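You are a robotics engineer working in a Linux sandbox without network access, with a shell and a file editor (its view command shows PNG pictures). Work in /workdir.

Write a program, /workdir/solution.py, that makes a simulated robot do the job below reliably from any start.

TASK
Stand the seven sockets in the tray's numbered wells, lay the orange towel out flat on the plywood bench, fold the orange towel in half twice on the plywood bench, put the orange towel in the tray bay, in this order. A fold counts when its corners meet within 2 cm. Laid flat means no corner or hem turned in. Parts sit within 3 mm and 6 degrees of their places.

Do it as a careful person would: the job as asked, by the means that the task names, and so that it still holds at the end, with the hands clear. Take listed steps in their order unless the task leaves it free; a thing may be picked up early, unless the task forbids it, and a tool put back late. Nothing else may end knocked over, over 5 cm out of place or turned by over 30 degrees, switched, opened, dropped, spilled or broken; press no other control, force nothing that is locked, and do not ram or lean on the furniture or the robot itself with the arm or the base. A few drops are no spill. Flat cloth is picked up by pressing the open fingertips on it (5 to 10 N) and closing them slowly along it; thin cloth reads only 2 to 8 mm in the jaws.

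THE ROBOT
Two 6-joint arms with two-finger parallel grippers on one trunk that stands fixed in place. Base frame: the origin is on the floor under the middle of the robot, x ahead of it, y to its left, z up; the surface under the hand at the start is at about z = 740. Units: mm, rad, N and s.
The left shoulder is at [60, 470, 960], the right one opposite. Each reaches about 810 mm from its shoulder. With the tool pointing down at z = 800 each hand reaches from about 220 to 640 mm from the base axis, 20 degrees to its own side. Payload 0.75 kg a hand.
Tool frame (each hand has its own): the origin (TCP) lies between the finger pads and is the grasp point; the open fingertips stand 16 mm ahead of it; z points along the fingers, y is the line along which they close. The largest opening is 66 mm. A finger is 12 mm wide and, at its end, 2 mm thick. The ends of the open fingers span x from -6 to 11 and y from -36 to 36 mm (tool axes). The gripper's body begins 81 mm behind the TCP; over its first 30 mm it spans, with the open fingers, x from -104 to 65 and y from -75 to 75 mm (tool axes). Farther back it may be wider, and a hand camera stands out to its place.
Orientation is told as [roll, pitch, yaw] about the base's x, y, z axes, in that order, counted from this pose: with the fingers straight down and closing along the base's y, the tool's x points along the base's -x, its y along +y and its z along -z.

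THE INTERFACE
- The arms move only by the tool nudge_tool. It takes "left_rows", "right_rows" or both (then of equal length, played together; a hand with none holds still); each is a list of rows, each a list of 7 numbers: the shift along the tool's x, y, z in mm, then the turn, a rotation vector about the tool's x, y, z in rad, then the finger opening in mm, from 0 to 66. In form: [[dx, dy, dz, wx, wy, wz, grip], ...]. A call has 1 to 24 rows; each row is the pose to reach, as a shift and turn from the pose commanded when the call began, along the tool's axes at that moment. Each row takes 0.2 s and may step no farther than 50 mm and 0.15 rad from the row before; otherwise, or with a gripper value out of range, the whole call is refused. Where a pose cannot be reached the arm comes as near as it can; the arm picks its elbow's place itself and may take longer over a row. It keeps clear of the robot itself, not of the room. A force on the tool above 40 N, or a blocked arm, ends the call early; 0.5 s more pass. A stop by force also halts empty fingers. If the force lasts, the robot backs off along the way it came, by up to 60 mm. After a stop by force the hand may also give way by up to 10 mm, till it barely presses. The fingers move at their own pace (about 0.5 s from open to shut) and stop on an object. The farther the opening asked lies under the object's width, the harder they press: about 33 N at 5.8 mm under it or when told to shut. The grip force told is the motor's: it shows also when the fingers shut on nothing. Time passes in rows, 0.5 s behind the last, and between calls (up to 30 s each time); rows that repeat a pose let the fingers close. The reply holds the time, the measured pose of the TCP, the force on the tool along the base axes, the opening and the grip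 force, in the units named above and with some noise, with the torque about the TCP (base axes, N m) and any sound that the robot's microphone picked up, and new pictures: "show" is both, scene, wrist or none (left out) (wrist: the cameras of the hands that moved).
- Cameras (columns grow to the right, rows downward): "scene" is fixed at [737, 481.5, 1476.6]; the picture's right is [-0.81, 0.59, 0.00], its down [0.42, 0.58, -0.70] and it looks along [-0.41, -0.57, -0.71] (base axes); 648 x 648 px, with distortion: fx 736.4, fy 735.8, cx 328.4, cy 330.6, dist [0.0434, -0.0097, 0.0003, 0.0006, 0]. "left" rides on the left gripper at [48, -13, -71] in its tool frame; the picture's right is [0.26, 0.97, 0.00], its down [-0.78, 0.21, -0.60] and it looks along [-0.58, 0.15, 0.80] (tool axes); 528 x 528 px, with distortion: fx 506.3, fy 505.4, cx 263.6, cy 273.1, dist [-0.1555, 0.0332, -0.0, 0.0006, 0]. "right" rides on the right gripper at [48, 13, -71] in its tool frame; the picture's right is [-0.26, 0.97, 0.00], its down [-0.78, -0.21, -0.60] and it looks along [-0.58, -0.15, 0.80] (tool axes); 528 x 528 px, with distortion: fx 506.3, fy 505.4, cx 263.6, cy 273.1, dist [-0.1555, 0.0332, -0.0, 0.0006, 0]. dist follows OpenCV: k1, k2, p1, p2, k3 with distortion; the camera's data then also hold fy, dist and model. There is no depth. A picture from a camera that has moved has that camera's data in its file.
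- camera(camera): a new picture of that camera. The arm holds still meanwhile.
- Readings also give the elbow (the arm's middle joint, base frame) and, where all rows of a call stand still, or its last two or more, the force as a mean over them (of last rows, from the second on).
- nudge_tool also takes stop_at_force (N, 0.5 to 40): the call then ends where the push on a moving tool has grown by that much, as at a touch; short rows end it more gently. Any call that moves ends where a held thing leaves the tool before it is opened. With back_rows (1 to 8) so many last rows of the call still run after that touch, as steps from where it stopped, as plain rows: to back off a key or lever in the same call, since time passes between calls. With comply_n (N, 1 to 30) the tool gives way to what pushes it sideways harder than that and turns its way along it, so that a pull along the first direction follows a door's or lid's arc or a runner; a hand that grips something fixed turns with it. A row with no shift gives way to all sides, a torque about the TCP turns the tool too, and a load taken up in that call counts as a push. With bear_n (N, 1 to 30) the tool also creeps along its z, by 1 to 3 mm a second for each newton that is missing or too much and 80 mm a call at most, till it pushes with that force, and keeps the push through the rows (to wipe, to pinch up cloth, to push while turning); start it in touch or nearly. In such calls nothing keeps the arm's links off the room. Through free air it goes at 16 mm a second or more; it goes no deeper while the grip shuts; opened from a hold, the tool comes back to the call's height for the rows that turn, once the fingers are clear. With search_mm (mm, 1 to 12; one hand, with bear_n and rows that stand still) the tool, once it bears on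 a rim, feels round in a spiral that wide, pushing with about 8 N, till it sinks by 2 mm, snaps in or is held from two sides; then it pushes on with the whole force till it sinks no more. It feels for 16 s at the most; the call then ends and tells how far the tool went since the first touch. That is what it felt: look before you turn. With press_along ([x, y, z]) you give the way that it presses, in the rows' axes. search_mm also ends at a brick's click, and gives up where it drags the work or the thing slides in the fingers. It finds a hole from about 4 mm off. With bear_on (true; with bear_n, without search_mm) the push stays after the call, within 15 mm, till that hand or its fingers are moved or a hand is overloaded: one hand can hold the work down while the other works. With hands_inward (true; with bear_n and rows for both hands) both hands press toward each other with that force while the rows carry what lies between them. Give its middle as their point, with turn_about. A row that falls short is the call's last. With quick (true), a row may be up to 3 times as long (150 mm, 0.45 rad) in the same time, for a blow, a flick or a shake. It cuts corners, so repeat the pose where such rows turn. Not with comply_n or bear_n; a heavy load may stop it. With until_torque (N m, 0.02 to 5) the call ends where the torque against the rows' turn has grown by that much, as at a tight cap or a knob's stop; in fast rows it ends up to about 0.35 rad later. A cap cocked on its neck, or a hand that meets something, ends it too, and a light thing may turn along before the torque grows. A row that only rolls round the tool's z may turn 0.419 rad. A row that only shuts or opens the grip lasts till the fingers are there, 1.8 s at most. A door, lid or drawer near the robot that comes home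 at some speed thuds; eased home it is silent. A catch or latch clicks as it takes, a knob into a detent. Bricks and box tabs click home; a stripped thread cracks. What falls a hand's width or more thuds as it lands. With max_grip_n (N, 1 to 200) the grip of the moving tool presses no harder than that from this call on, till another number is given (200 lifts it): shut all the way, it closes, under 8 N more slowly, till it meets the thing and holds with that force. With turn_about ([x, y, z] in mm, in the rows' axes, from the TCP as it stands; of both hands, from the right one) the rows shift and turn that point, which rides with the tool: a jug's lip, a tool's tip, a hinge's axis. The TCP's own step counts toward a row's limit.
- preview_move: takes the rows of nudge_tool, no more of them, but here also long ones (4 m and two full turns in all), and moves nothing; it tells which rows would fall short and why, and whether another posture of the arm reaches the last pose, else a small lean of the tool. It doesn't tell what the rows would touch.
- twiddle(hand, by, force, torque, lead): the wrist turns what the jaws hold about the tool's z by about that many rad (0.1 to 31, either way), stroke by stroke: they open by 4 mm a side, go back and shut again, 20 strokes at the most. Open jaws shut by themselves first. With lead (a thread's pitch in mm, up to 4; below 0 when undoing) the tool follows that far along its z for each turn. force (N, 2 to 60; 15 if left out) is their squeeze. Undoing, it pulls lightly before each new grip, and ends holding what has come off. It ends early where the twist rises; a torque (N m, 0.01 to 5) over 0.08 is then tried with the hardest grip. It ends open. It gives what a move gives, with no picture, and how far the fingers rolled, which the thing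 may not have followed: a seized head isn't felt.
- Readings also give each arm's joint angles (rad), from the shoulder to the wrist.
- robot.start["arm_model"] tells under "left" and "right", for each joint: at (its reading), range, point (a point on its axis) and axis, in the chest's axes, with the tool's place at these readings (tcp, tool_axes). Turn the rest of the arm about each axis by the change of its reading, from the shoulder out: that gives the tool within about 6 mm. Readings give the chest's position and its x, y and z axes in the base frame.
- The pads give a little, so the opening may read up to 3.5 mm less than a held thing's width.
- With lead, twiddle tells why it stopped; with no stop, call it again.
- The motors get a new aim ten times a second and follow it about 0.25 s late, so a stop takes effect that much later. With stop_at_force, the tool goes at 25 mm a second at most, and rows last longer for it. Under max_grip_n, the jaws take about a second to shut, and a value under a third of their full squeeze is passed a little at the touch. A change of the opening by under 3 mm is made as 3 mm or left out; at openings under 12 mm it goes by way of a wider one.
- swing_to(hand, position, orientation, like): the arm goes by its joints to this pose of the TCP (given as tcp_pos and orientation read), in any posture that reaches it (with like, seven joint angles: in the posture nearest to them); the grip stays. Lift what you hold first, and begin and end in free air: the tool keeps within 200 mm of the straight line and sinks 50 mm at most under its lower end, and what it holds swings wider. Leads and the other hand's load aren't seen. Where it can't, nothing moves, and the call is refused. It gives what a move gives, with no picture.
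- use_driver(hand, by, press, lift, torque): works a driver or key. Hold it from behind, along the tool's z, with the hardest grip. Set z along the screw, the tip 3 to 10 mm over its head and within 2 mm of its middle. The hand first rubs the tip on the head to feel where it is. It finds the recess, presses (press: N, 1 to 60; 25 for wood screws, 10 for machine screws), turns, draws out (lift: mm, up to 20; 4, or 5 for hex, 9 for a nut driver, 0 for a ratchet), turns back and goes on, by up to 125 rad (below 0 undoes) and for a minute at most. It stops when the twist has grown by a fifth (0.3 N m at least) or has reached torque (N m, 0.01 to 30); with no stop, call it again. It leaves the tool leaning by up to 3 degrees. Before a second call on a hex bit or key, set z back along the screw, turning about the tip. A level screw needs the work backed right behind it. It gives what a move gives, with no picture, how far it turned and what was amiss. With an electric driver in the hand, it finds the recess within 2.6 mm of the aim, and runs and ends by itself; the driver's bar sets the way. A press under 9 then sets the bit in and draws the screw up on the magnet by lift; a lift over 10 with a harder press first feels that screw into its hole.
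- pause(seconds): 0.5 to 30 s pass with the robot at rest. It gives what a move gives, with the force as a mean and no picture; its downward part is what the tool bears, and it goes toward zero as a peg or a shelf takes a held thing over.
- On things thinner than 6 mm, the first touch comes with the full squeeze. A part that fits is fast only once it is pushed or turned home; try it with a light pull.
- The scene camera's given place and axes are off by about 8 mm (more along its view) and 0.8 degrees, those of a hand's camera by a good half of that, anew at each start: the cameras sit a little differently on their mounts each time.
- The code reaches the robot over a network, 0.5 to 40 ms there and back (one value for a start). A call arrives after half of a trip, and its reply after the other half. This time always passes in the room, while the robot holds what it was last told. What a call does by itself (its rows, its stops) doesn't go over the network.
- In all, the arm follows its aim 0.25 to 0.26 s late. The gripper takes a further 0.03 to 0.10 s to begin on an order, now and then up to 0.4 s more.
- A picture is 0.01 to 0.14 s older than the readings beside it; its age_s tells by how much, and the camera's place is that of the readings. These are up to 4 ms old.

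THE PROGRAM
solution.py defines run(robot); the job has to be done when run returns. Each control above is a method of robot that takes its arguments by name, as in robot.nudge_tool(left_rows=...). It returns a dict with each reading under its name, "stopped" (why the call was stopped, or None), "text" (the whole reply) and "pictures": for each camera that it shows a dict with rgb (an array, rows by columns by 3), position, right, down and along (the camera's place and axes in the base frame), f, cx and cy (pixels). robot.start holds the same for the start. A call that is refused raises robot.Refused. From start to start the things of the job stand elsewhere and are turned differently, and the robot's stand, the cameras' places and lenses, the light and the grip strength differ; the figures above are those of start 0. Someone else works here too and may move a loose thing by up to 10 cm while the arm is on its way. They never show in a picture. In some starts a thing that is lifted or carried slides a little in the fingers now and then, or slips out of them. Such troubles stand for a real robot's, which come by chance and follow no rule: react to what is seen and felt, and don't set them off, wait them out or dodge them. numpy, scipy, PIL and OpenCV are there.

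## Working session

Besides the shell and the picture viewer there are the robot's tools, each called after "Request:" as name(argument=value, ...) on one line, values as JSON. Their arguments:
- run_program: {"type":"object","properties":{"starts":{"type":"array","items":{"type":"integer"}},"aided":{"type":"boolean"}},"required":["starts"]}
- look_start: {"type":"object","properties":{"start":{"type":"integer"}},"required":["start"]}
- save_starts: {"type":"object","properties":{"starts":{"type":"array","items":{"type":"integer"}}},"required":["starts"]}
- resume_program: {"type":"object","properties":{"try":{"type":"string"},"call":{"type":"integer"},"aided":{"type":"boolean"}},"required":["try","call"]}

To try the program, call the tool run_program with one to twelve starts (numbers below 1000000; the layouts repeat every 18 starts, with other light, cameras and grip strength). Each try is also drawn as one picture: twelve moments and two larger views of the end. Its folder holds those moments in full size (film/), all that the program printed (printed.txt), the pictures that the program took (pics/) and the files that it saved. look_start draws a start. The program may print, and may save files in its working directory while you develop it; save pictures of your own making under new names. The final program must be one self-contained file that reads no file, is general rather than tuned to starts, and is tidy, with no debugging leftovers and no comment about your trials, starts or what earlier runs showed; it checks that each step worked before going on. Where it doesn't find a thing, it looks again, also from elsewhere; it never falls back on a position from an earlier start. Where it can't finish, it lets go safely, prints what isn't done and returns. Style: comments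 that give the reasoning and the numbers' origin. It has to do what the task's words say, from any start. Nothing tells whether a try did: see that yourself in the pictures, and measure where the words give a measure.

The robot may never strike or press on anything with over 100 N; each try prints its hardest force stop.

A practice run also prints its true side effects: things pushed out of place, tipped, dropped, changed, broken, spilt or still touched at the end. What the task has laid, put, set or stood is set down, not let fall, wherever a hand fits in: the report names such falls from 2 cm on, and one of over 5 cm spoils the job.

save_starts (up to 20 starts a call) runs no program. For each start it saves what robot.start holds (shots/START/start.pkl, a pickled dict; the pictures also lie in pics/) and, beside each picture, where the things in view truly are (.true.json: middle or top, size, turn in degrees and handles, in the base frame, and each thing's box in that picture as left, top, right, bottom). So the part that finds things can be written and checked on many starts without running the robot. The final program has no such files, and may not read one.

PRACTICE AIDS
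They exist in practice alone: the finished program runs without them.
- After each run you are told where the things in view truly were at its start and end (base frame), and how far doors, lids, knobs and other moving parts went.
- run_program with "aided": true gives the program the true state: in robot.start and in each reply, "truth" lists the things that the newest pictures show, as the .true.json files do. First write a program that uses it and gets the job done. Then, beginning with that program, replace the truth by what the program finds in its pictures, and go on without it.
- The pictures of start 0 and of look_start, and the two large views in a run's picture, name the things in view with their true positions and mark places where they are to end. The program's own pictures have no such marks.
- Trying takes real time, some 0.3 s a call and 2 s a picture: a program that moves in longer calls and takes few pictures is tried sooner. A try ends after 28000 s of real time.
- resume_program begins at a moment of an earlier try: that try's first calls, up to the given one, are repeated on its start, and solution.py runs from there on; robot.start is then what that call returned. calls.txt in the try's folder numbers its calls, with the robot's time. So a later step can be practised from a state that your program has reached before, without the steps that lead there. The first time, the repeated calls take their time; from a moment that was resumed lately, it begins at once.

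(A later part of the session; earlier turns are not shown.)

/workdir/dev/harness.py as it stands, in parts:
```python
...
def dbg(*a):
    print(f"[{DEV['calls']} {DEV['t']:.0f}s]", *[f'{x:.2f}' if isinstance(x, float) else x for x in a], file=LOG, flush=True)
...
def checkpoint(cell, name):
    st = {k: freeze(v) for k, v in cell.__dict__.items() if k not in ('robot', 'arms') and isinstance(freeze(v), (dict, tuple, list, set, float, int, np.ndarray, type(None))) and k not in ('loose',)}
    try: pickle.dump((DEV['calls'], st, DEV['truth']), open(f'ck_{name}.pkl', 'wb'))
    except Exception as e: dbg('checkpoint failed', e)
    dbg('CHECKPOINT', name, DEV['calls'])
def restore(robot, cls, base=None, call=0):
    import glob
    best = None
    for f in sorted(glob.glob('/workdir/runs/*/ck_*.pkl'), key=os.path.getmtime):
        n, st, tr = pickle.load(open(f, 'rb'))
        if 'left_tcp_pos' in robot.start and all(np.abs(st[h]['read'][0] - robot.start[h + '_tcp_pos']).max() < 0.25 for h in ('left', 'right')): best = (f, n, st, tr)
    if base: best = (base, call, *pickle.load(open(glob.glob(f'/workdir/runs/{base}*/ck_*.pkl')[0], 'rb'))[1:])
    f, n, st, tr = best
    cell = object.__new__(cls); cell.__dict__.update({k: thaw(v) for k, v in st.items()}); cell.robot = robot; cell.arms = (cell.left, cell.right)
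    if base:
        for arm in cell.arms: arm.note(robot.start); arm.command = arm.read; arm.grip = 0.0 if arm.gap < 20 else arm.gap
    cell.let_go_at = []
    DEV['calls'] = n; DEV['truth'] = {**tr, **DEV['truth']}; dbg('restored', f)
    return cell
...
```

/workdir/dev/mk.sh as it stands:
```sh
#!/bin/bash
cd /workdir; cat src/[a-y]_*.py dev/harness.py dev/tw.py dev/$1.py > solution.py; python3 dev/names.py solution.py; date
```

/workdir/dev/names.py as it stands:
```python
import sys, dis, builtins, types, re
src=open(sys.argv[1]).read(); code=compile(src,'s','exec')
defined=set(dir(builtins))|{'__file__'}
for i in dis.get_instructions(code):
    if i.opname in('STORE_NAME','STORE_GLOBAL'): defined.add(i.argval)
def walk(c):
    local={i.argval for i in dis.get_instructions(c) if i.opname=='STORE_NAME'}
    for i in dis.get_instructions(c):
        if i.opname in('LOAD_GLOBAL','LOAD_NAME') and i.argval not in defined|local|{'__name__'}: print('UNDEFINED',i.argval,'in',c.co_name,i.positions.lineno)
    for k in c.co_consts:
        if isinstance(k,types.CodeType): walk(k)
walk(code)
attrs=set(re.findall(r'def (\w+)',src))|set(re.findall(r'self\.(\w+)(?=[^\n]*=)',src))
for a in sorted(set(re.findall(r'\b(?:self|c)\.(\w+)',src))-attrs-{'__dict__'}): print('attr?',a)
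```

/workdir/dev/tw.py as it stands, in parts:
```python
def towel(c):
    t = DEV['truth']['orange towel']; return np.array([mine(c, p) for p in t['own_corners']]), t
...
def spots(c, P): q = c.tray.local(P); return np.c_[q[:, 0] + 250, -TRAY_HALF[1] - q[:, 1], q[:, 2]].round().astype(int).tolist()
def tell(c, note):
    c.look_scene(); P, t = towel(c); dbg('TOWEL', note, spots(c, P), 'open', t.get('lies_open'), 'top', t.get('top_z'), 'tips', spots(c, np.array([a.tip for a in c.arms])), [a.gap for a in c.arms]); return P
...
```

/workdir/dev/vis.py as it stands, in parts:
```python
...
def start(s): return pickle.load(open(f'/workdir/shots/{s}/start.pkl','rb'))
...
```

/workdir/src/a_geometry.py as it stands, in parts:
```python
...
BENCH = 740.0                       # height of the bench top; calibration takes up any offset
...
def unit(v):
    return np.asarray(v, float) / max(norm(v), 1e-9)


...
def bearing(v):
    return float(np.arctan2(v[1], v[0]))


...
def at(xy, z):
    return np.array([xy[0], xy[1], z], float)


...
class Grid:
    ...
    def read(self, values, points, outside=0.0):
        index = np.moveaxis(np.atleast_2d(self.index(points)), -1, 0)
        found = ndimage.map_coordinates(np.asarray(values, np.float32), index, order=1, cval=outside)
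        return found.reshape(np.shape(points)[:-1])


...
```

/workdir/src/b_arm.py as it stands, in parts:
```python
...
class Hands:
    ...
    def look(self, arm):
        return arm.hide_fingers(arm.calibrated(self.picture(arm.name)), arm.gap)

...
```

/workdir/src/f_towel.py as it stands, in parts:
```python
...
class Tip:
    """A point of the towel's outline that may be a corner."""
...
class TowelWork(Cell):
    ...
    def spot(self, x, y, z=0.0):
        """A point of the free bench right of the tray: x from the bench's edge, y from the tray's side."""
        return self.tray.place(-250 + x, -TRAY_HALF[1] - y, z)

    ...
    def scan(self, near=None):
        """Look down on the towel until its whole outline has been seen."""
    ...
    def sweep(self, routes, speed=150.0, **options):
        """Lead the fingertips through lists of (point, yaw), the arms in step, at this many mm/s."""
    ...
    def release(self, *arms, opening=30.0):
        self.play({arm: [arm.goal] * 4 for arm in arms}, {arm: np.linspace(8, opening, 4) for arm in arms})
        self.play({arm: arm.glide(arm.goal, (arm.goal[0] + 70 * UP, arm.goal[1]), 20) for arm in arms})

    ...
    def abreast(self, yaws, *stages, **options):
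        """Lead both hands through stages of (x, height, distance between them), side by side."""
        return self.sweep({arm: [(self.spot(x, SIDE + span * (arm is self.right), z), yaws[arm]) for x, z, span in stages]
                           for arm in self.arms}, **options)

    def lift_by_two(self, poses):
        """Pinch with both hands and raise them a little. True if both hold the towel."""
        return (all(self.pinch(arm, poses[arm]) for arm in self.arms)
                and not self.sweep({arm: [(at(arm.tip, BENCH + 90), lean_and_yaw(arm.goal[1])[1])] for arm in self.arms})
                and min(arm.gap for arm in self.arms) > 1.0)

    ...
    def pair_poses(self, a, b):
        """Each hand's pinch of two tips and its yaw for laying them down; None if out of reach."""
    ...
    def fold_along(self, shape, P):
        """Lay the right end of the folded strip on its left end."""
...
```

```bash
cd /workdir; ls runs/022_start1 runs/023_start1; grep -n CHECK runs/022_start1/log.txt; tail -5 runs/022_start1/calls.txt | cut -c1-200; python3 - <<'E'
import pickle,glob
for f in glob.glob('runs/022_start1/ck_*.pkl'):
    n,st,tr=pickle.load(open(f,'rb')); print(f,n,[st[h]['read'][0] for h in ('left','right')])
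E
sed -n 40,95p src/b_arm.py; cat dev/t7.py
```

```text
runs/022_start1:
calls.txt
ck_sockets.pkl
ck_spread.pkl
film
film.png
log.txt
pics
printed.txt
scans.pkl
solution.py
views.pkl

runs/023_start1:
calls.txt
film
film.png
log.txt
printed.txt
solution.py
views.pkl
256:[200 243s] CHECKPOINT sockets 200
363:[272 424s] CHECKPOINT spread 272
268 413.2 s camera
269 417.1 s nudge_tool
270 417.1 s camera
271 422.5 s nudge_tool
272 424.5 s nudge_tool
runs/022_start1/ck_spread.pkl 272 [array([ 329.5,  405.9, 1027.1]), array([ 336.7, -398.9, 1025.8])]
runs/022_start1/ck_sockets.pkl 200 [array([ 328.2,  404.1, 1024.3]), array([ 329.6, -399.8, 1028.3])]
        # The camera's given mount, and its place as the fingertips in its pictures tell it.
        view = View(start["pictures"][name])
        self.mount_pos = self.read[1].T @ (view.pos - self.read[0])
        self.mount_axes = view.axes @ self.read[1]
        self.camera_pos = self.mount_pos.copy()

    def note(self, reply):
        def field(key):
            return reply[f"{self.name}_{key}"]
        axes = Rotation.from_euler("xyz", field("orientation")).as_matrix() @ FINGERS_DOWN
        self.read = (np.array(field("tcp_pos"), float), axes)
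        self.gap = float(field("finger_gap"))
        self.force = np.array(field("ft_force"), float)

    def angles(self, pos, axes):
        """Swing, rise of upper arm and forearm, and the wrist's roll, bend and spin."""
        wrist = pos - self.hand * axes[:, 2] - self.shoulder
        span = min(norm(wrist), self.upper + self.fore - 0.01)
        rise = np.arctan2(wrist[2], norm(wrist[:2]))

        def corner(near, far):
            return np.arccos(np.clip((near ** 2 + span ** 2 - far ** 2) / (2 * near * span), -1, 1))
        swing, fore = bearing(wrist), rise - corner(self.fore, self.upper)
        m = (turn(swing * UP) @ turn(-fore * Y_AXIS)).T @ axes @ LINK_TO_TOOL.T
        return np.array([swing, rise + corner(self.upper, self.fore), fore, np.arctan2(m[1, 0], -m[2, 0]),
                         np.arccos(np.clip(m[0, 0], -1, 1)), np.arctan2(m[0, 1], m[0, 2])])

    def forward(self, angles):
        swing, upper, fore, roll, bend, spin = angles
        out = self.upper * np.cos(upper) + self.fore * np.cos(fore)
        wrist = out * heading(swing) + (self.upper * np.sin(upper) + self.fore * np.sin(fore)) * UP
        axes = (turn(swing * UP) @ turn(-fore * Y_AXIS) @ turn(roll * X_AXIS) @ turn(bend * Y_AXIS)
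                @ turn(spin * X_AXIS) @ LINK_TO_TOOL)
        return self.shoulder + wrist + self.hand * axes[:, 2], axes

    def true_pose(self, read, errors=None):
        errors = self.errors if errors is None else errors
        pos, axes = self.forward(self.angles(*read) + errors[JOINTS])
        return pos + axes @ errors[TOOL_SHIFT] + errors[BASE_SHIFT], axes

    def read_pose(self, pos, axes):
        pos = pos - axes @ self.errors[TOOL_SHIFT] - self.errors[BASE_SHIFT]
        return self.forward(self.angles(pos, axes) - self.errors[JOINTS])

    @property
    def pose(self):
        """Where the tool is."""
        return self.true_pose(self.read)

    @property
    def goal(self):
        """Where the tool is told to be; the soft joints stop some millimetres off it."""
        return self.true_pose(self.command)

    @property
    def tip(self):
def fresh(robot):
    global ROUNDS
    c = Job(robot); c.calibrate()
    try: c.stand_sockets()
    except Stuck as e: dbg('STUCK', e)
    c.park(*c.arms); checkpoint(c, 'sockets'); c.look_scene(); report_sockets(c)
    ROUNDS = 3
    try: c.spread()
    except Stuck as e: dbg('STUCK', e); c.scan()
    c.park(*c.arms); checkpoint(c, 'spread')
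def experiment(robot):
    if robot.start['t'] < 1: return fresh(robot)
    c = restore(robot, TowelWork, '011_start7', 313); L, R = c.arms
    yaws = {a: yaw_of(a) for a in c.arms}; span = 400
    c.look(L); c.look(R)
    c.abreast(yaws, (100, 200, span), (200, 320, span), (280, 320, span)); c.look(L); c.look(R)
    c.abreast(yaws, (280, 270, span), (255, 215, span)); tell(c, 'touch')
    c.abreast(yaws, (60, 70, span), (-35, 50, span)); tell(c, 'over'); c.look(L); c.look(R)
    c.release(L, R); c.park(L); P = tell(c, 'released'); c.scan(); checkpoint(c, 'over')
    goal = [c.spot(335, 445), c.spot(35, 445), c.spot(35, 20), c.spot(335, 20)]
    for k in (3, 0, 1, 2):
        P = tell(c, f'before {k}')
        if c.tray.local(P[k])[0] < -245: continue
        u = unit(at(unit(P[k - 1] - P[k]) + unit(P[(k + 1) % 4] - P[k]), 0))
        pull(c, R, P[k], u, goal[k], look=True)
        if k == 0: c.scan()
    tell(c, 'end'); dbg('flaws', c.flaws(c.scan())); c.park(L, R); checkpoint(c, 'flat')
```

```bash
cd /workdir; python3 - <<'E'
s=open('dev/harness.py').read()
old="""        if 'left_tcp_pos' in robot.start and all(np.abs(st[h]['read'][0] - robot.start[h + '_tcp_pos']).max() < 0.25 for h in ('left', 'right')): best = (f, n, st, tr)
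"""
new="""        if 'left_tcp_pos' not in robot.start: continue
        d = max(np.abs(st[h]['read'][0] - robot.start[h + '_tcp_pos']).max() for h in ('left', 'right'))
        if d <= dist + 0.01: best, dist = (f, n, st, tr), d
    dbg('match', dist, robot.start.get('t'), robot.start.get('left_tcp_pos'), robot.start.get('right_tcp_pos'))
"""
assert old in s
s=s.replace(old,new).replace("    best = None\n    for f in sorted","    best, dist = None, 10\n    for f in sorted")
open('dev/harness.py','w').write(s)
E
cat runs/023_start1/log.txt | head; tail -3 runs/023_start1/calls.txt; dev/mk.sh t8 && python3 -c "import solution"
```

```text
[0 424s] Traceback (most recent call last):
  File "solution.py", line 1667, in run
    try: experiment(Spy(robot))
         ~~~~~~~~~~^^^^^^^^^^^^
  File "solution.py", line 1719, in experiment
    c = restore(robot, TowelWork); L, R = c.arms
  File "solution.py", line 1654, in restore
    f, n, st, tr = best
    ^^^^^^^^^^^^
TypeError: cannot unpack non-iterable NoneType object
270 417.1 s camera
271 422.5 s nudge_tool
272 424.5 s nudge_tool
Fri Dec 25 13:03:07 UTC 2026
```

Request:
resume_program(try="022_start1", call=272, aided=true)

```text
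start 1: the program ran to its end; ended at 537 s after 58 calls; force stops 0; side effects: none; picture: runs/024_start1/film.png
truly, at the start (base frame, mm): eleven millimetre socket middle [325.0, -152.0, 758.0], turned 41.0 degrees; thirteen millimetre socket middle [272.0, 320.0, 759.0], turned -174.0 degrees; fifteen millimetre socket middle [273.0, 426.0, 760.0], turned 55.0 degrees; seventeen millimetre socket middle [322.0, 289.0, 760.0], turned 128.0 degrees; nineteen millimetre socket middle [371.0, 16.0, 761.0], turned -147.0 degrees; twenty-two millimetre socket middle [329.0, 212.0, 762.0], turned 25.0 degrees; twenty-four millimetre socket middle [307.0, 53.0, 762.0], turned 67.0 degrees; orange towel middle [518.0, -94.0, 760.0], its own corners [[552.0, -121.0, 743.0], [616.0, -29.0, 743.0], [364.0, -40.0, 743.0], [504.0, -233.0, 749.0]], 28% lying open; plywood bench top [600.0, 60.0, 740.0], turned 90.0 degrees; tray bay top [527.0, 223.0, 748.0], turned -90.0 degrees; call-out tray middle [502.0, 223.0, 760.0], turned -90.0 degrees
truly, at the end (base frame, mm): eleven millimetre socket middle [401.0, 344.0, 766.0], turned 45.0 degrees; thirteen millimetre socket middle [402.0, 312.0, 767.0], turned -163.0 degrees; fifteen millimetre socket middle [403.0, 279.0, 768.0], turned 2.0 degrees; seventeen millimetre socket middle [402.0, 242.0, 768.0], turned 121.0 degrees; nineteen millimetre socket middle [402.0, 202.0, 769.0], turned -124.0 degrees; twenty-two millimetre socket middle [403.0, 159.0, 770.0], turned 19.0 degrees; twenty-four millimetre socket middle [401.0, 113.0, 770.0], turned 77.0 degrees; orange towel middle [382.0, -50.0, 754.0], its own corners [[442.0, 57.0, 754.0], [485.0, 45.0, 743.0], [379.0, 31.0, 750.0], [427.0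, 43.0, 743.0]], 28% lying open; plywood bench top [600.0, 60.0, 740.0], turned 90.0 degrees; tray bay top [527.0, 223.0, 748.0], turned -90.0 degrees; blue t-shirt middle [476.0, -543.0, 768.0], its own corners (two of the hem, then the upper outer ends) [[391.0, -544.0, 741.0], [502.0, -506.0, 741.0], [375.0, -683.0, 748.0], [429.0, -422.0, 741.0]], the middle of its top edge [619.0, -607.0, 742.0], 21% lying open; call-out tray middle [501.0, 223.0, 760.0], turned -90.0 degrees
truly, parts that move: brown carton right bottom flap turns from 90 (shut) to 0 (open) degrees: -0 at the start, -0 to -0 on the way, -0 at the end; brown carton back bottom flap turns from 90 (shut) to 0 (open) degrees: 0 at the start, 0 to 0 on the way, 0 at the end; brown carton right wall turns from 90 (shut) to 0 (open) degrees: 2 at the start, 2 to 2 on the way, 2 at the end; brown carton back wall turns from 90 (shut) to 0 (open) degrees: 178 at the start, 178 to 178 on the way, 178 at the end; brown carton right top flap turns from 90 (shut) to 0 (open) degrees: -0 at the start, -0 to -0 on the way, -0 at the end
```

```bash
cd /workdir; cat dev/lg.sh; dev/lg.sh 024_start1 | cut -c1-260; python3 dev/v1.py 024_start1 tell,fold,corner 6 2>&1 | tail -1 || (cd dev; python3 v1.py 024_start1 tell,fold,corner 6); cat dev/v1.py dev/sc.py dev/lib.py
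```

```text
#!/bin/bash
# short log: lg.sh RUN [from-call]
f=$(ls -d /workdir/runs/$1*|head -1)/log.txt
awk -v n=${2:-0} '{c=substr($1,2)+0; if (c>=n || $1 !~ /^\[/) print}' $f | grep -v "   tip\|   sink" | grep -v "   mv" | sed 's/\.0\([],]\)/\1/g; s/array//g; s/  */ /g' | cut -c1-${3:-190}
awk -v n=${2:-0} '{c=substr($1,2)+0; if (c>=n) print}' $f | grep "reach\|stopped" | sed 's/goal-p.*gap/gap/; s/; the commanded.*//' | cut -c1-150
[0 424s] match 0.30 424.50 [329.2, 405.8, 1027] [336.8, -399, 1025.6]
[272 424s] restored /workdir/runs/022_start1/ck_spread.pkl
[282 446s] SCAN area 1.00 open 0.98 top 750.00 [[538, -380, 743], [250, -357, 747], [272, 66, 743], [564, 56, 744]] [289.7 424.4 292.1 436.6]
[287 459s] pinch left miss [-0. 0.2 0.7] tip [287.7 45. 742.8] lean 0.00 force [ 0.3 -1.1 8.1] GAP 3.80
[292 477s] pinch right miss [-0.7 -0.5 -0.8] tip [ 252.3 -336.4 741.1] lean 0.00 force [-13.9 8.9 6.3] GAP 6.10
[293 478s] yaws [-0.7853981633974483, 0.7853981633974483]
[296 481s] TOWEL drawn [[178, 459, 3], [-9, 444, 166], [-27, 43, 170], [175, 24, 4]] open 0.60 top 924.00 tips [[-9, 49, 160], [6, 439, 170]] [3.8, 3.4]
[297 481s] seen False
[298 481s] seen False
[300 487s] TOWEL over [[177, 459, 3], [175, 451, 15], [156, 42, 25], [175, 24, 4]] open 0.44 top 777.00 tips [[146, 53, 16], [166, 441, 19]] [3.4, 3.4]
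[305 495s] TOWEL fold 1 [[177, 458, 3], [139, 434, 15], [139, 23, 11], [179, 21, 4]] open 0.45 top 774.00 tips [[155, 33, 61], [164, 458, 78]] [30.4, 29.6]
[310 504s] SCAN area 0.44 open 0.45 top 774.00 [[427, -382, 743], [390, -358, 755], [395, 54, 751], [433, 55, 744]] [ 46.5 412. 38.7 437. ]
[310 504s] CHECKPOINT fold1 310
[316 518s] pinch right miss [0.2 1.9 0.8] tip [ 369.4 -357.2 746.5] lean 0.00 force [-1.9 0.4 6.2] GAP 8.70
[319 522s] TOWEL up [[162, 272, 181], [212, 276, 168], [133, 44, 12], [179, 33, 4]] open 0.26 top 941.00 tips [[75, -323, 271], [118, 238, 179]] [65.4, 8.4]
[321 524s] TOWEL over [[177, 66, 38], [232, 27, 11], [133, 36, 7], [181, 27, 4]] open 0.26 top 793.00 tips [[75, -323, 271], [132, 39, 17]] [65.4, 8.7]
[325 528s] TOWEL fold 2 [[191, 21, 14], [234, 33, 3], [128, 47, 10], [176, 35, 3]] open 0.28 top 776.00 tips [[75, -323, 271], [123, 45, 57]] [65.4, 30]
[330 537s] SCAN area 0.28 open 0.28 top 776.00 [[445, 55, 754], [488, 43, 743], [382, 30, 750], [430, 41, 743]] [ 46. 107.1 50. 23.3]
[330 537s] CHECKPOINT fold2 330
[330 537s] real time 216.77
from lib import *
vs=views(sys.argv[1])
tags=sys.argv[2].split(',') if len(sys.argv)>2 else ['']
sel=[v for v in vs if any(v.tag.startswith(t) or str(v.call)==t or ('-' in t and int(t.split('-')[0])<=v.call<=int(t.split('-')[1])) for t in tags)]
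n=int(sys.argv[3]) if len(sys.argv)>3 else 4
w=int(sys.argv[4]) if len(sys.argv)>4 else 1584//n
ims=[label(cv2.resize(v.rgb,(w,w),interpolation=cv2.INTER_AREA),f'{v.call} {v.cam} {v.tag}') for v in sel]
while len(ims)%n: ims.append(ims[0]*0)
cv2.imwrite('/tmp/o.png',np.vstack([np.hstack(ims[i:i+n]) for i in range(0,len(ims),n)])[...,::-1])
# sheet of scans: mosaic + outline + tips + true corners
from lib import *
run=sys.argv[1]; vs=views(run); sc=pickle.load(open(glob.glob(f'/workdir/runs/{run}*/scans.pkl')[0],'rb'))
lo,hi=(int(x) for x in sys.argv[2].split('-')) if len(sys.argv)>2 else (0,9999)
ims=[]; prev=0
for s in sc:
    mine_=[v for v in vs if v.tag=='scan' and prev<v.call<=s['call']]; prev=s['call']
    if not lo<=s['call']<=hi: continue
    g=Grid(s['low'],s['low']+np.array(s['shape'])-1.001,1.0); g.shape=s['shape']; im=np.zeros(s['shape']+(3,),np.uint8)
    for v in mine_[::-1]:
        a,seen=v.resample(g.points(744)); im[seen]=a[seen]
    m=np.unpackbits(s['mask'])[:np.prod(s['shape'])].reshape(s['shape']).astype(bool); sh=Shape(g,m)
    def px(p): i=g.index(p); return int(i[1]),int(i[0])
    for p in sh.ring[::3]: cv2.circle(im,px(p),1,(0,255,255),-1)
    if s['truth'] is not None:
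        for p in s['truth']: cv2.circle(im,px(p),9,(0,0,255),2)
    for t in sh.tips()[:5]: cv2.line(im,px(t.point),px(t.point-(8+50*t.score)*t.inward),(0,255,0),3)
    ims.append(label(cv2.resize(show(im[40:560,130:790]),None,fx=.6,fy=.6,interpolation=cv2.INTER_AREA),f"{s['call']} n{len(mine_)}"))
tile(ims,4,'/tmp/o.png')
import glob, sys, pickle, json, time
import numpy as np
np.set_printoptions(precision=2, suppress=True, linewidth=200)
def dbg(*a): 
    if VERB[0]: print(*a)
VERB=[True]
def dbg_move(*a): pass
def dbg_pic(*a,**k): pass
def dbg_img(*a,**k): pass
dbg_scan=dbg_snap=dbg_img
for f in sorted(glob.glob('/workdir/src/[a-y]_*.py')): exec(compile(open(f).read(), f, 'exec'))
from vis import tile, start, truth, loadpic
def views(run):
    out=[]
    for d in pickle.load(open(glob.glob(f'/workdir/runs/{run}*/views.pkl')[0],'rb')):
        v=object.__new__(View); v.__dict__.update(d); v.rgb=cv2.imdecode(d['png'],1); n=v.rgb.shape[0]; v.edge_maps={}
        v.free=np.unpackbits(d['free'])[:n*n].reshape(n,n).astype(bool)
        v.tray=d['tray'] and Tray(*d['tray']); out.append(v)
    return out
def show(m): return np.ascontiguousarray(m[::-1,::-1])
def label(im,t): 
    im=im.copy(); cv2.putText(im,str(t),(4,16),0,.55,(0,0,0),3); cv2.putText(im,str(t),(4,16),0,.55,(255,255,0),1); return im
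WORDS = dict(zip(SIZES, 'eleven thirteen fifteen seventeen nineteen twenty-two twenty-four'.split()))

def mine(v,p):
    T=v.truth['call-out tray']['centre']; return v.tray.place(p[0]-T[0],p[1]-T[1],p[2]-BENCH)
def sock(v,z): return v.truth[WORDS[z]+' millimetre socket']
def dots(im,v,P,col=(0,255,0),r=12,k=1,off=(0,0)):
    for p in v.project(P):
        if abs(p).max()<2000: cv2.circle(im,(int(((p[0]-off[0]+.5)*k-.5)*16),int(((p[1]-off[1]+.5)*k-.5)*16)),r,col,-1,cv2.LINE_AA,4)
def crop_socket(v,s,text='',n=300):
    P=s.outline(v.pos)[0]+s.top; px=v.project(P); c=(px.max(0)+px.min(0))/2; w=int(max(np.ptp(px,axis=0).max()*1.25,40)); o=(c-w/2).astype(int)
    im=cv2.getRectSubPix(v.rgb,(w,w),(o[0]+(w-1)/2,o[1]+(w-1)/2)); im=cv2.resize((255*(im/255.)**.7).astype(np.uint8),(n,n),interpolation=cv2.INTER_CUBIC)
    dots(im,v,P,k=n/w,off=o,r=16); return label(im,text)
def thaw(o):
    if isinstance(o, dict) and '__cls__' in o:
        x = object.__new__(globals()[o['__cls__']]); x.__dict__.update({k: v for k, v in o.items() if k != '__cls__'}); return x
    return o
def cell(path='/workdir/runs/011_start7/ck_sockets.pkl', cls=None):
    n,st,tr=pickle.load(open(path,'rb'))
    c=object.__new__(cls or TowelWork); c.__dict__.update({k:thaw(v) for k,v in st.items()}); c.arms=(c.left,c.right); return c
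```

```bash
cd /workdir/dev; python3 v1.py 024_start1 tell,fold,corner 5; python3 -c "
import cv2; print(cv2.imread('/tmp/o.png').shape)"; cp /tmp/o.png /tmp/a.png; python3 sc.py 024_start1
```

```text
(948, 1580, 3)
```

View /tmp/a.png

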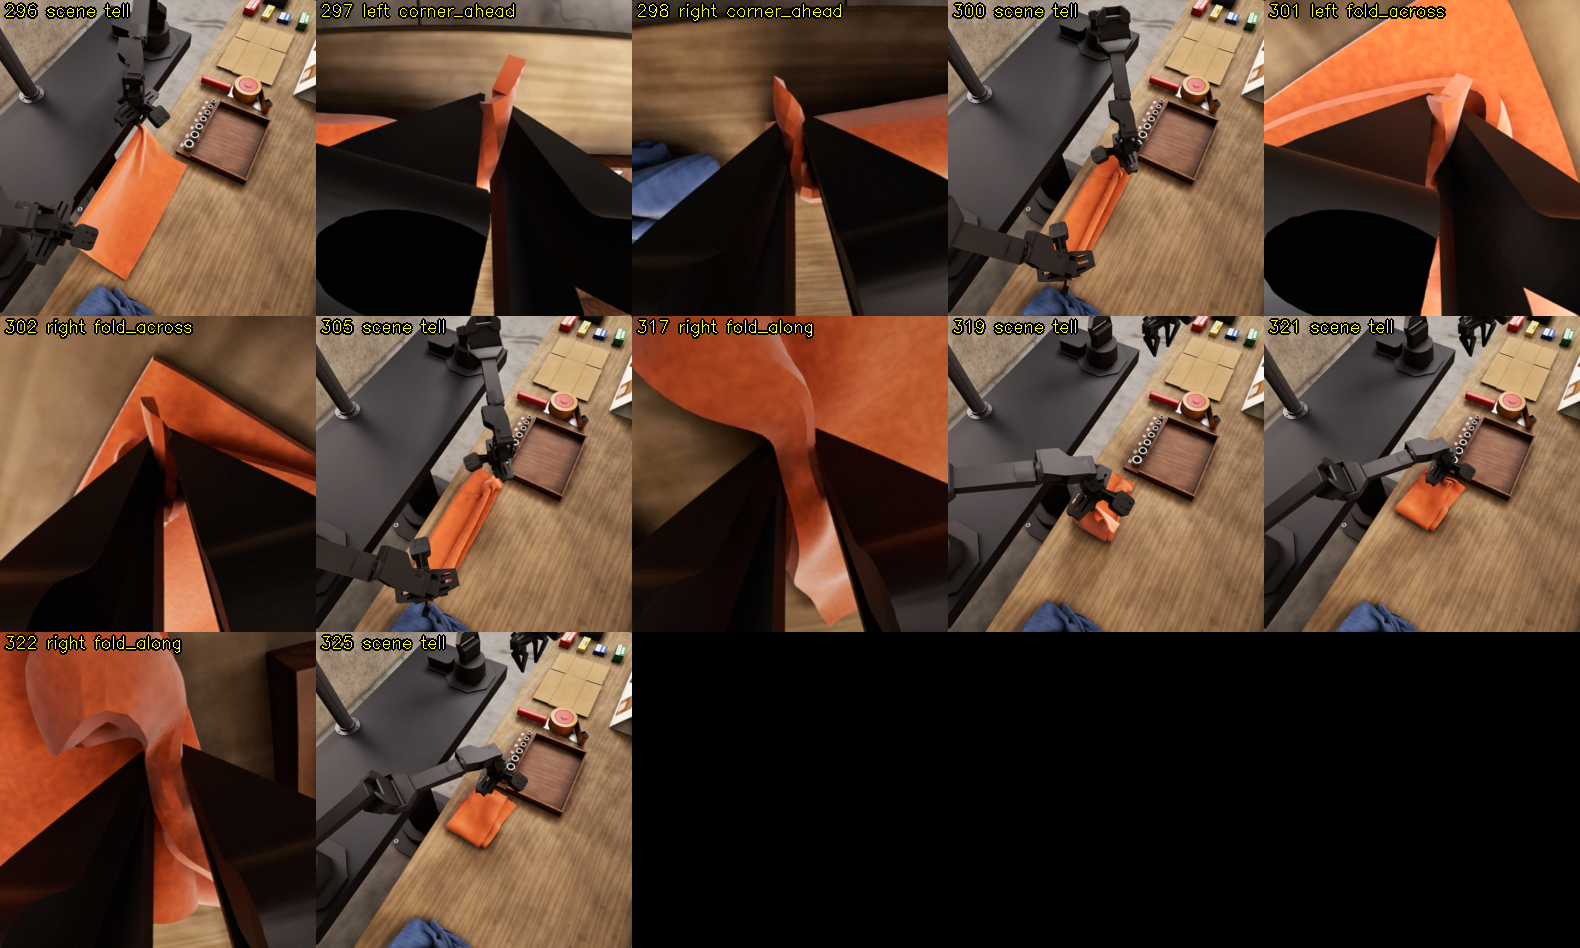

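View /tmp/o.png

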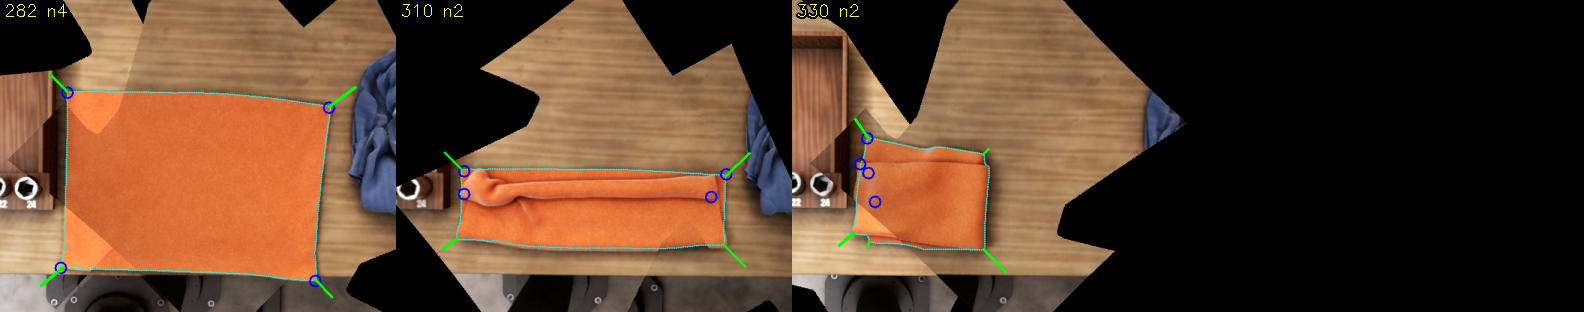

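```bash
cd /workdir; cat >> dev/tw.py <<'E'
def next_params():
    import json
    q = json.load(open('/workdir/dev/queue.json')); P = q.pop(0) if len(q) > 1 else q[0]
    try: json.dump(q, open('/workdir/dev/queue.json', 'w'))
    except Exception as e: dbg('queue not writable', e)
    dbg('PARAMS', P); return P
def true_corners(c):
    P, _ = towel(c); m = P.mean(0)
    P = P[np.argsort([(bearing(p - m) - np.pi / 2) % (2 * np.pi) for p in P])]
    return [Tip(at(p, BENCH), unit(at(unit(P[k - 1] - p) + unit(P[(k + 1) % 4] - p), 0)), 1.0) for k, p in enumerate(P)]
E
cat > dev/t9.py <<'E'
def experiment(robot):
    c = restore(robot, TowelWork); L, R = c.arms
    P = next_params()
    tips = true_corners(c)[:2]
    poses, yaws = c.pair_poses(*tips)
    if not c.lift_by_two(poses): return dbg('missed')
    span = P['span']
    c.abreast(yaws, (30, 150, span), (5, 310, span), (5, 310, span)); tell(c, 'hang')
    c.abreast(yaws, (5, 270, span), (30, 220, span), (215, 165, span)); Q = tell(c, 'drawn')
    free = sorted([q for q in spots(c, Q) if q[2] < 60], key=lambda q: q[1]); dbg('free', free)
    def to(*stages):
        return c.sweep({arm: [(c.spot(f[0] + dx, (free[0][1] + free[1][1]) / 2 - arm.side * span / 2, z), yaws[arm]) for dx, z in stages] for arm, f in zip(c.arms, free)}, speed=120)
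    to((165, 115), (95, 95), (35, 40)); tell(c, 'hover'); c.look(L); c.look(R)
    to((P['dx'], 22), (P['dx'], P['low'])); tell(c, 'over'); c.look(L); c.look(R)
    c.release(L, R); tell(c, 'fold 1')
    s = c.scan(); checkpoint(c, 'fold1')
    c.fold_along(s, P); c.scan(); checkpoint(c, 'fold2')
E
echo '[{"span":411,"dx":8,"low":12,"inset2":18,"open2":50}]' > dev/queue.json;  dev/mk.sh t9 && python3 -c "import solution"
```

```text
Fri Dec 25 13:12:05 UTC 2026
```

Request:
resume_program(try="022_start1", call=272, aided=true)

```text
start 1: the program ran to its end; ended at 533 s after 54 calls; force stops 0; side effects: none; picture: runs/025_start1/film.png
truly, at the start (base frame, mm): eleven millimetre socket middle [325.0, -152.0, 758.0], turned 41.0 degrees; thirteen millimetre socket middle [272.0, 320.0, 759.0], turned -174.0 degrees; fifteen millimetre socket middle [273.0, 426.0, 760.0], turned 55.0 degrees; seventeen millimetre socket middle [322.0, 289.0, 760.0], turned 128.0 degrees; nineteen millimetre socket middle [371.0, 16.0, 761.0], turned -147.0 degrees; twenty-two millimetre socket middle [329.0, 212.0, 762.0], turned 25.0 degrees; twenty-four millimetre socket middle [307.0, 53.0, 762.0], turned 67.0 degrees; orange towel middle [518.0, -94.0, 760.0], its own corners [[552.0, -121.0, 743.0], [616.0, -29.0, 743.0], [364.0, -40.0, 743.0], [504.0, -233.0, 749.0]], 28% lying open; plywood bench top [600.0, 60.0, 740.0], turned 90.0 degrees; tray bay top [527.0, 223.0, 748.0], turned -90.0 degrees; call-out tray middle [502.0, 223.0, 760.0], turned -90.0 degrees
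truly, at the end (base frame, mm): eleven millimetre socket middle [401.0, 344.0, 766.0], turned 45.0 degrees; thirteen millimetre socket middle [402.0, 312.0, 767.0], turned -163.0 degrees; fifteen millimetre socket middle [403.0, 279.0, 768.0], turned 2.0 degrees; seventeen millimetre socket middle [402.0, 242.0, 768.0], turned 121.0 degrees; nineteen millimetre socket middle [402.0, 202.0, 769.0], turned -124.0 degrees; twenty-two millimetre socket middle [403.0, 159.0, 770.0], turned 19.0 degrees; twenty-four millimetre socket middle [401.0, 113.0, 770.0], turned 77.0 degrees; orange towel middle [397.0, -59.0, 752.0], its own corners [[328.0, 51.0, 757.0], [327.0, 58.0, 749.0], [324.0, 31.0, 750.0], [326.0, 31.0, 743.0]], 28% lying open; plywood bench top [600.0, 60.0, 740.0], turned 90.0 degrees; tray bay top [527.0, 223.0, 748.0], turned -90.0 degrees; blue t-shirt middle [476.0, -543.0, 768.0], its own corners (two of the hem, then the upper outer ends) [[391.0, -544.0, 741.0], [502.0, -506.0, 741.0], [375.0, -683.0, 748.0], [429.0, -422.0, 741.0]], the middle of its top edge [619.0, -607.0, 742.0], 21% lying open; call-out tray middle [501.0, 223.0, 760.0], turned -90.0 degrees
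truly, parts that move: brown carton right bottom flap turns from 90 (shut) to 0 (open) degrees: -0 at the start, -0 to -0 on the way, -0 at the end; brown carton back bottom flap turns from 90 (shut) to 0 (open) degrees: 0 at the start, 0 to 0 on the way, 0 at the end; brown carton right wall turns from 90 (shut) to 0 (open) degrees: 2 at the start, 2 to 2 on the way, 2 at the end; brown carton back wall turns from 90 (shut) to 0 (open) degrees: 178 at the start, 178 to 178 on the way, 178 at the end
```

```bash
cd /workdir/dev; ./lg.sh 025 0 240; python3 v1.py 025 tell,experiment,fold 5; cp /tmp/o.png /tmp/a.png; python3 sc.py 025; cat > stack.py <<'E'
import cv2,numpy as np
a,b=cv2.imread('/tmp/a.png'),cv2.imread('/tmp/o.png'); w=max(a.shape[1],b.shape[1])
cv2.imwrite('/tmp/o.png',np.vstack([np.pad(x,((0,0),(0,w-x.shape[1]),(0,0))) for x in (a,b)]))
E
python3 stack.py
```

```text
[0 424s] match 0.30 424.50 [329.2, 405.8, 1027] [336.8, -399, 1025.6]
[272 424s] restored /workdir/runs/022_start1/ck_spread.pkl
[272 424s] PARAMS {'span': 411, 'dx': 8, 'low': 12, 'inset2': 18, 'open2': 50}
[277 445s] pinch left miss [-1.8 3. -2.6] tip [283.5 47. 742.9] lean 0.00 force [-0.5 -0.5 6.5] GAP 5.30
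[282 460s] pinch right miss [-1.2 -1.2 -2.1] tip [ 251.9 -338.2 740.9] lean 0.00 force [-12.6 6.8 7.6] GAP 6.50
[285 465s] TOWEL hang [[49, 467, 51], [0, 463, 306], [-12, 28, 308], [41, 36, 48]] open 0.15 top 1061.00 tips [[-1, 42, 295], [8, 450, 305]] [5.3, 5.3]
[287 468s] TOWEL drawn [[86, 463, 9], [209, 459, 169], [196, 29, 170], [79, 31, 3]] open 0.54 top 924.00 tips [[208, 46, 159], [218, 446, 168]] [4.9, 4.9]
[287 468s] free [[79, 31, 3], [86, 463, 9]]
[289 471s] TOWEL hover [[86, 463, 9], [118, 464, 41], [97, 31, 41], [81, 31, 3]] open 0.53 top 795.00 tips [[106, 46, 28], [129, 452, 40]] [5.3, 5.3]
[293 472s] TOWEL over [[86, 463, 9], [96, 462, 19], [74, 31, 20], [79, 31, 3]] open 0.50 top 774.00 tips [[83, 46, 8], [107, 450, 18]] [4.9, 5.3]
[298 475s] TOWEL fold 1 [[86, 463, 8], [87, 454, 10], [75, 30, 22], [75, 33, 3]] open 0.50 top 762.00 tips [[85, 34, 62], [99, 462, 77]] [29.6, 30.4]
[306 495s] SCAN area 0.51 open 0.50 top 762.00 [[336, -386, 748], [337, -377, 750], [329, 47, 762], [329, 44, 743]] [ 9.3 424.3 19.2 430.2]
[306 495s] CHECKPOINT fold1 306
[312 510s] pinch right miss [0.1 0.1 1.5] tip [ 408.6 -362.1 746.7] lean 0.00 force [1.1 1.9 7.7] GAP 9.90
[315 513s] TOWEL up [[90, 277, 185], [87, 269, 191], [76, 46, 18], [78, 45, 3]] open 0.28 top 946.00 tips [[74, -323, 271], [153, 251, 182]] [65.7, 8.4]
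[317 516s] TOWEL over [[93, 82, 38], [89, 66, 48], [79, 38, 12], [81, 39, 3]] open 0.25 top 788.00 tips [[74, -323, 271], [153, 54, 17]] [65.7, 8.4]
[321 524s] TOWEL fold 2 [[77, 27, 17], [76, 20, 9], [73, 47, 10], [75, 47, 3]] open 0.28 top 770.00 tips [[74, -323, 271], [147, 57, 58]] [65.7, 29.6]
[326 533s] SCAN area 0.27 open 0.28 top 770.00 [[331, 50, 757], [330, 57, 749], [327, 30, 750], [329, 30, 743]] [10.7 27.2 7.3 24.5]
[326 533s] CHECKPOINT fold2 326
[326 533s] real time 245.09
```

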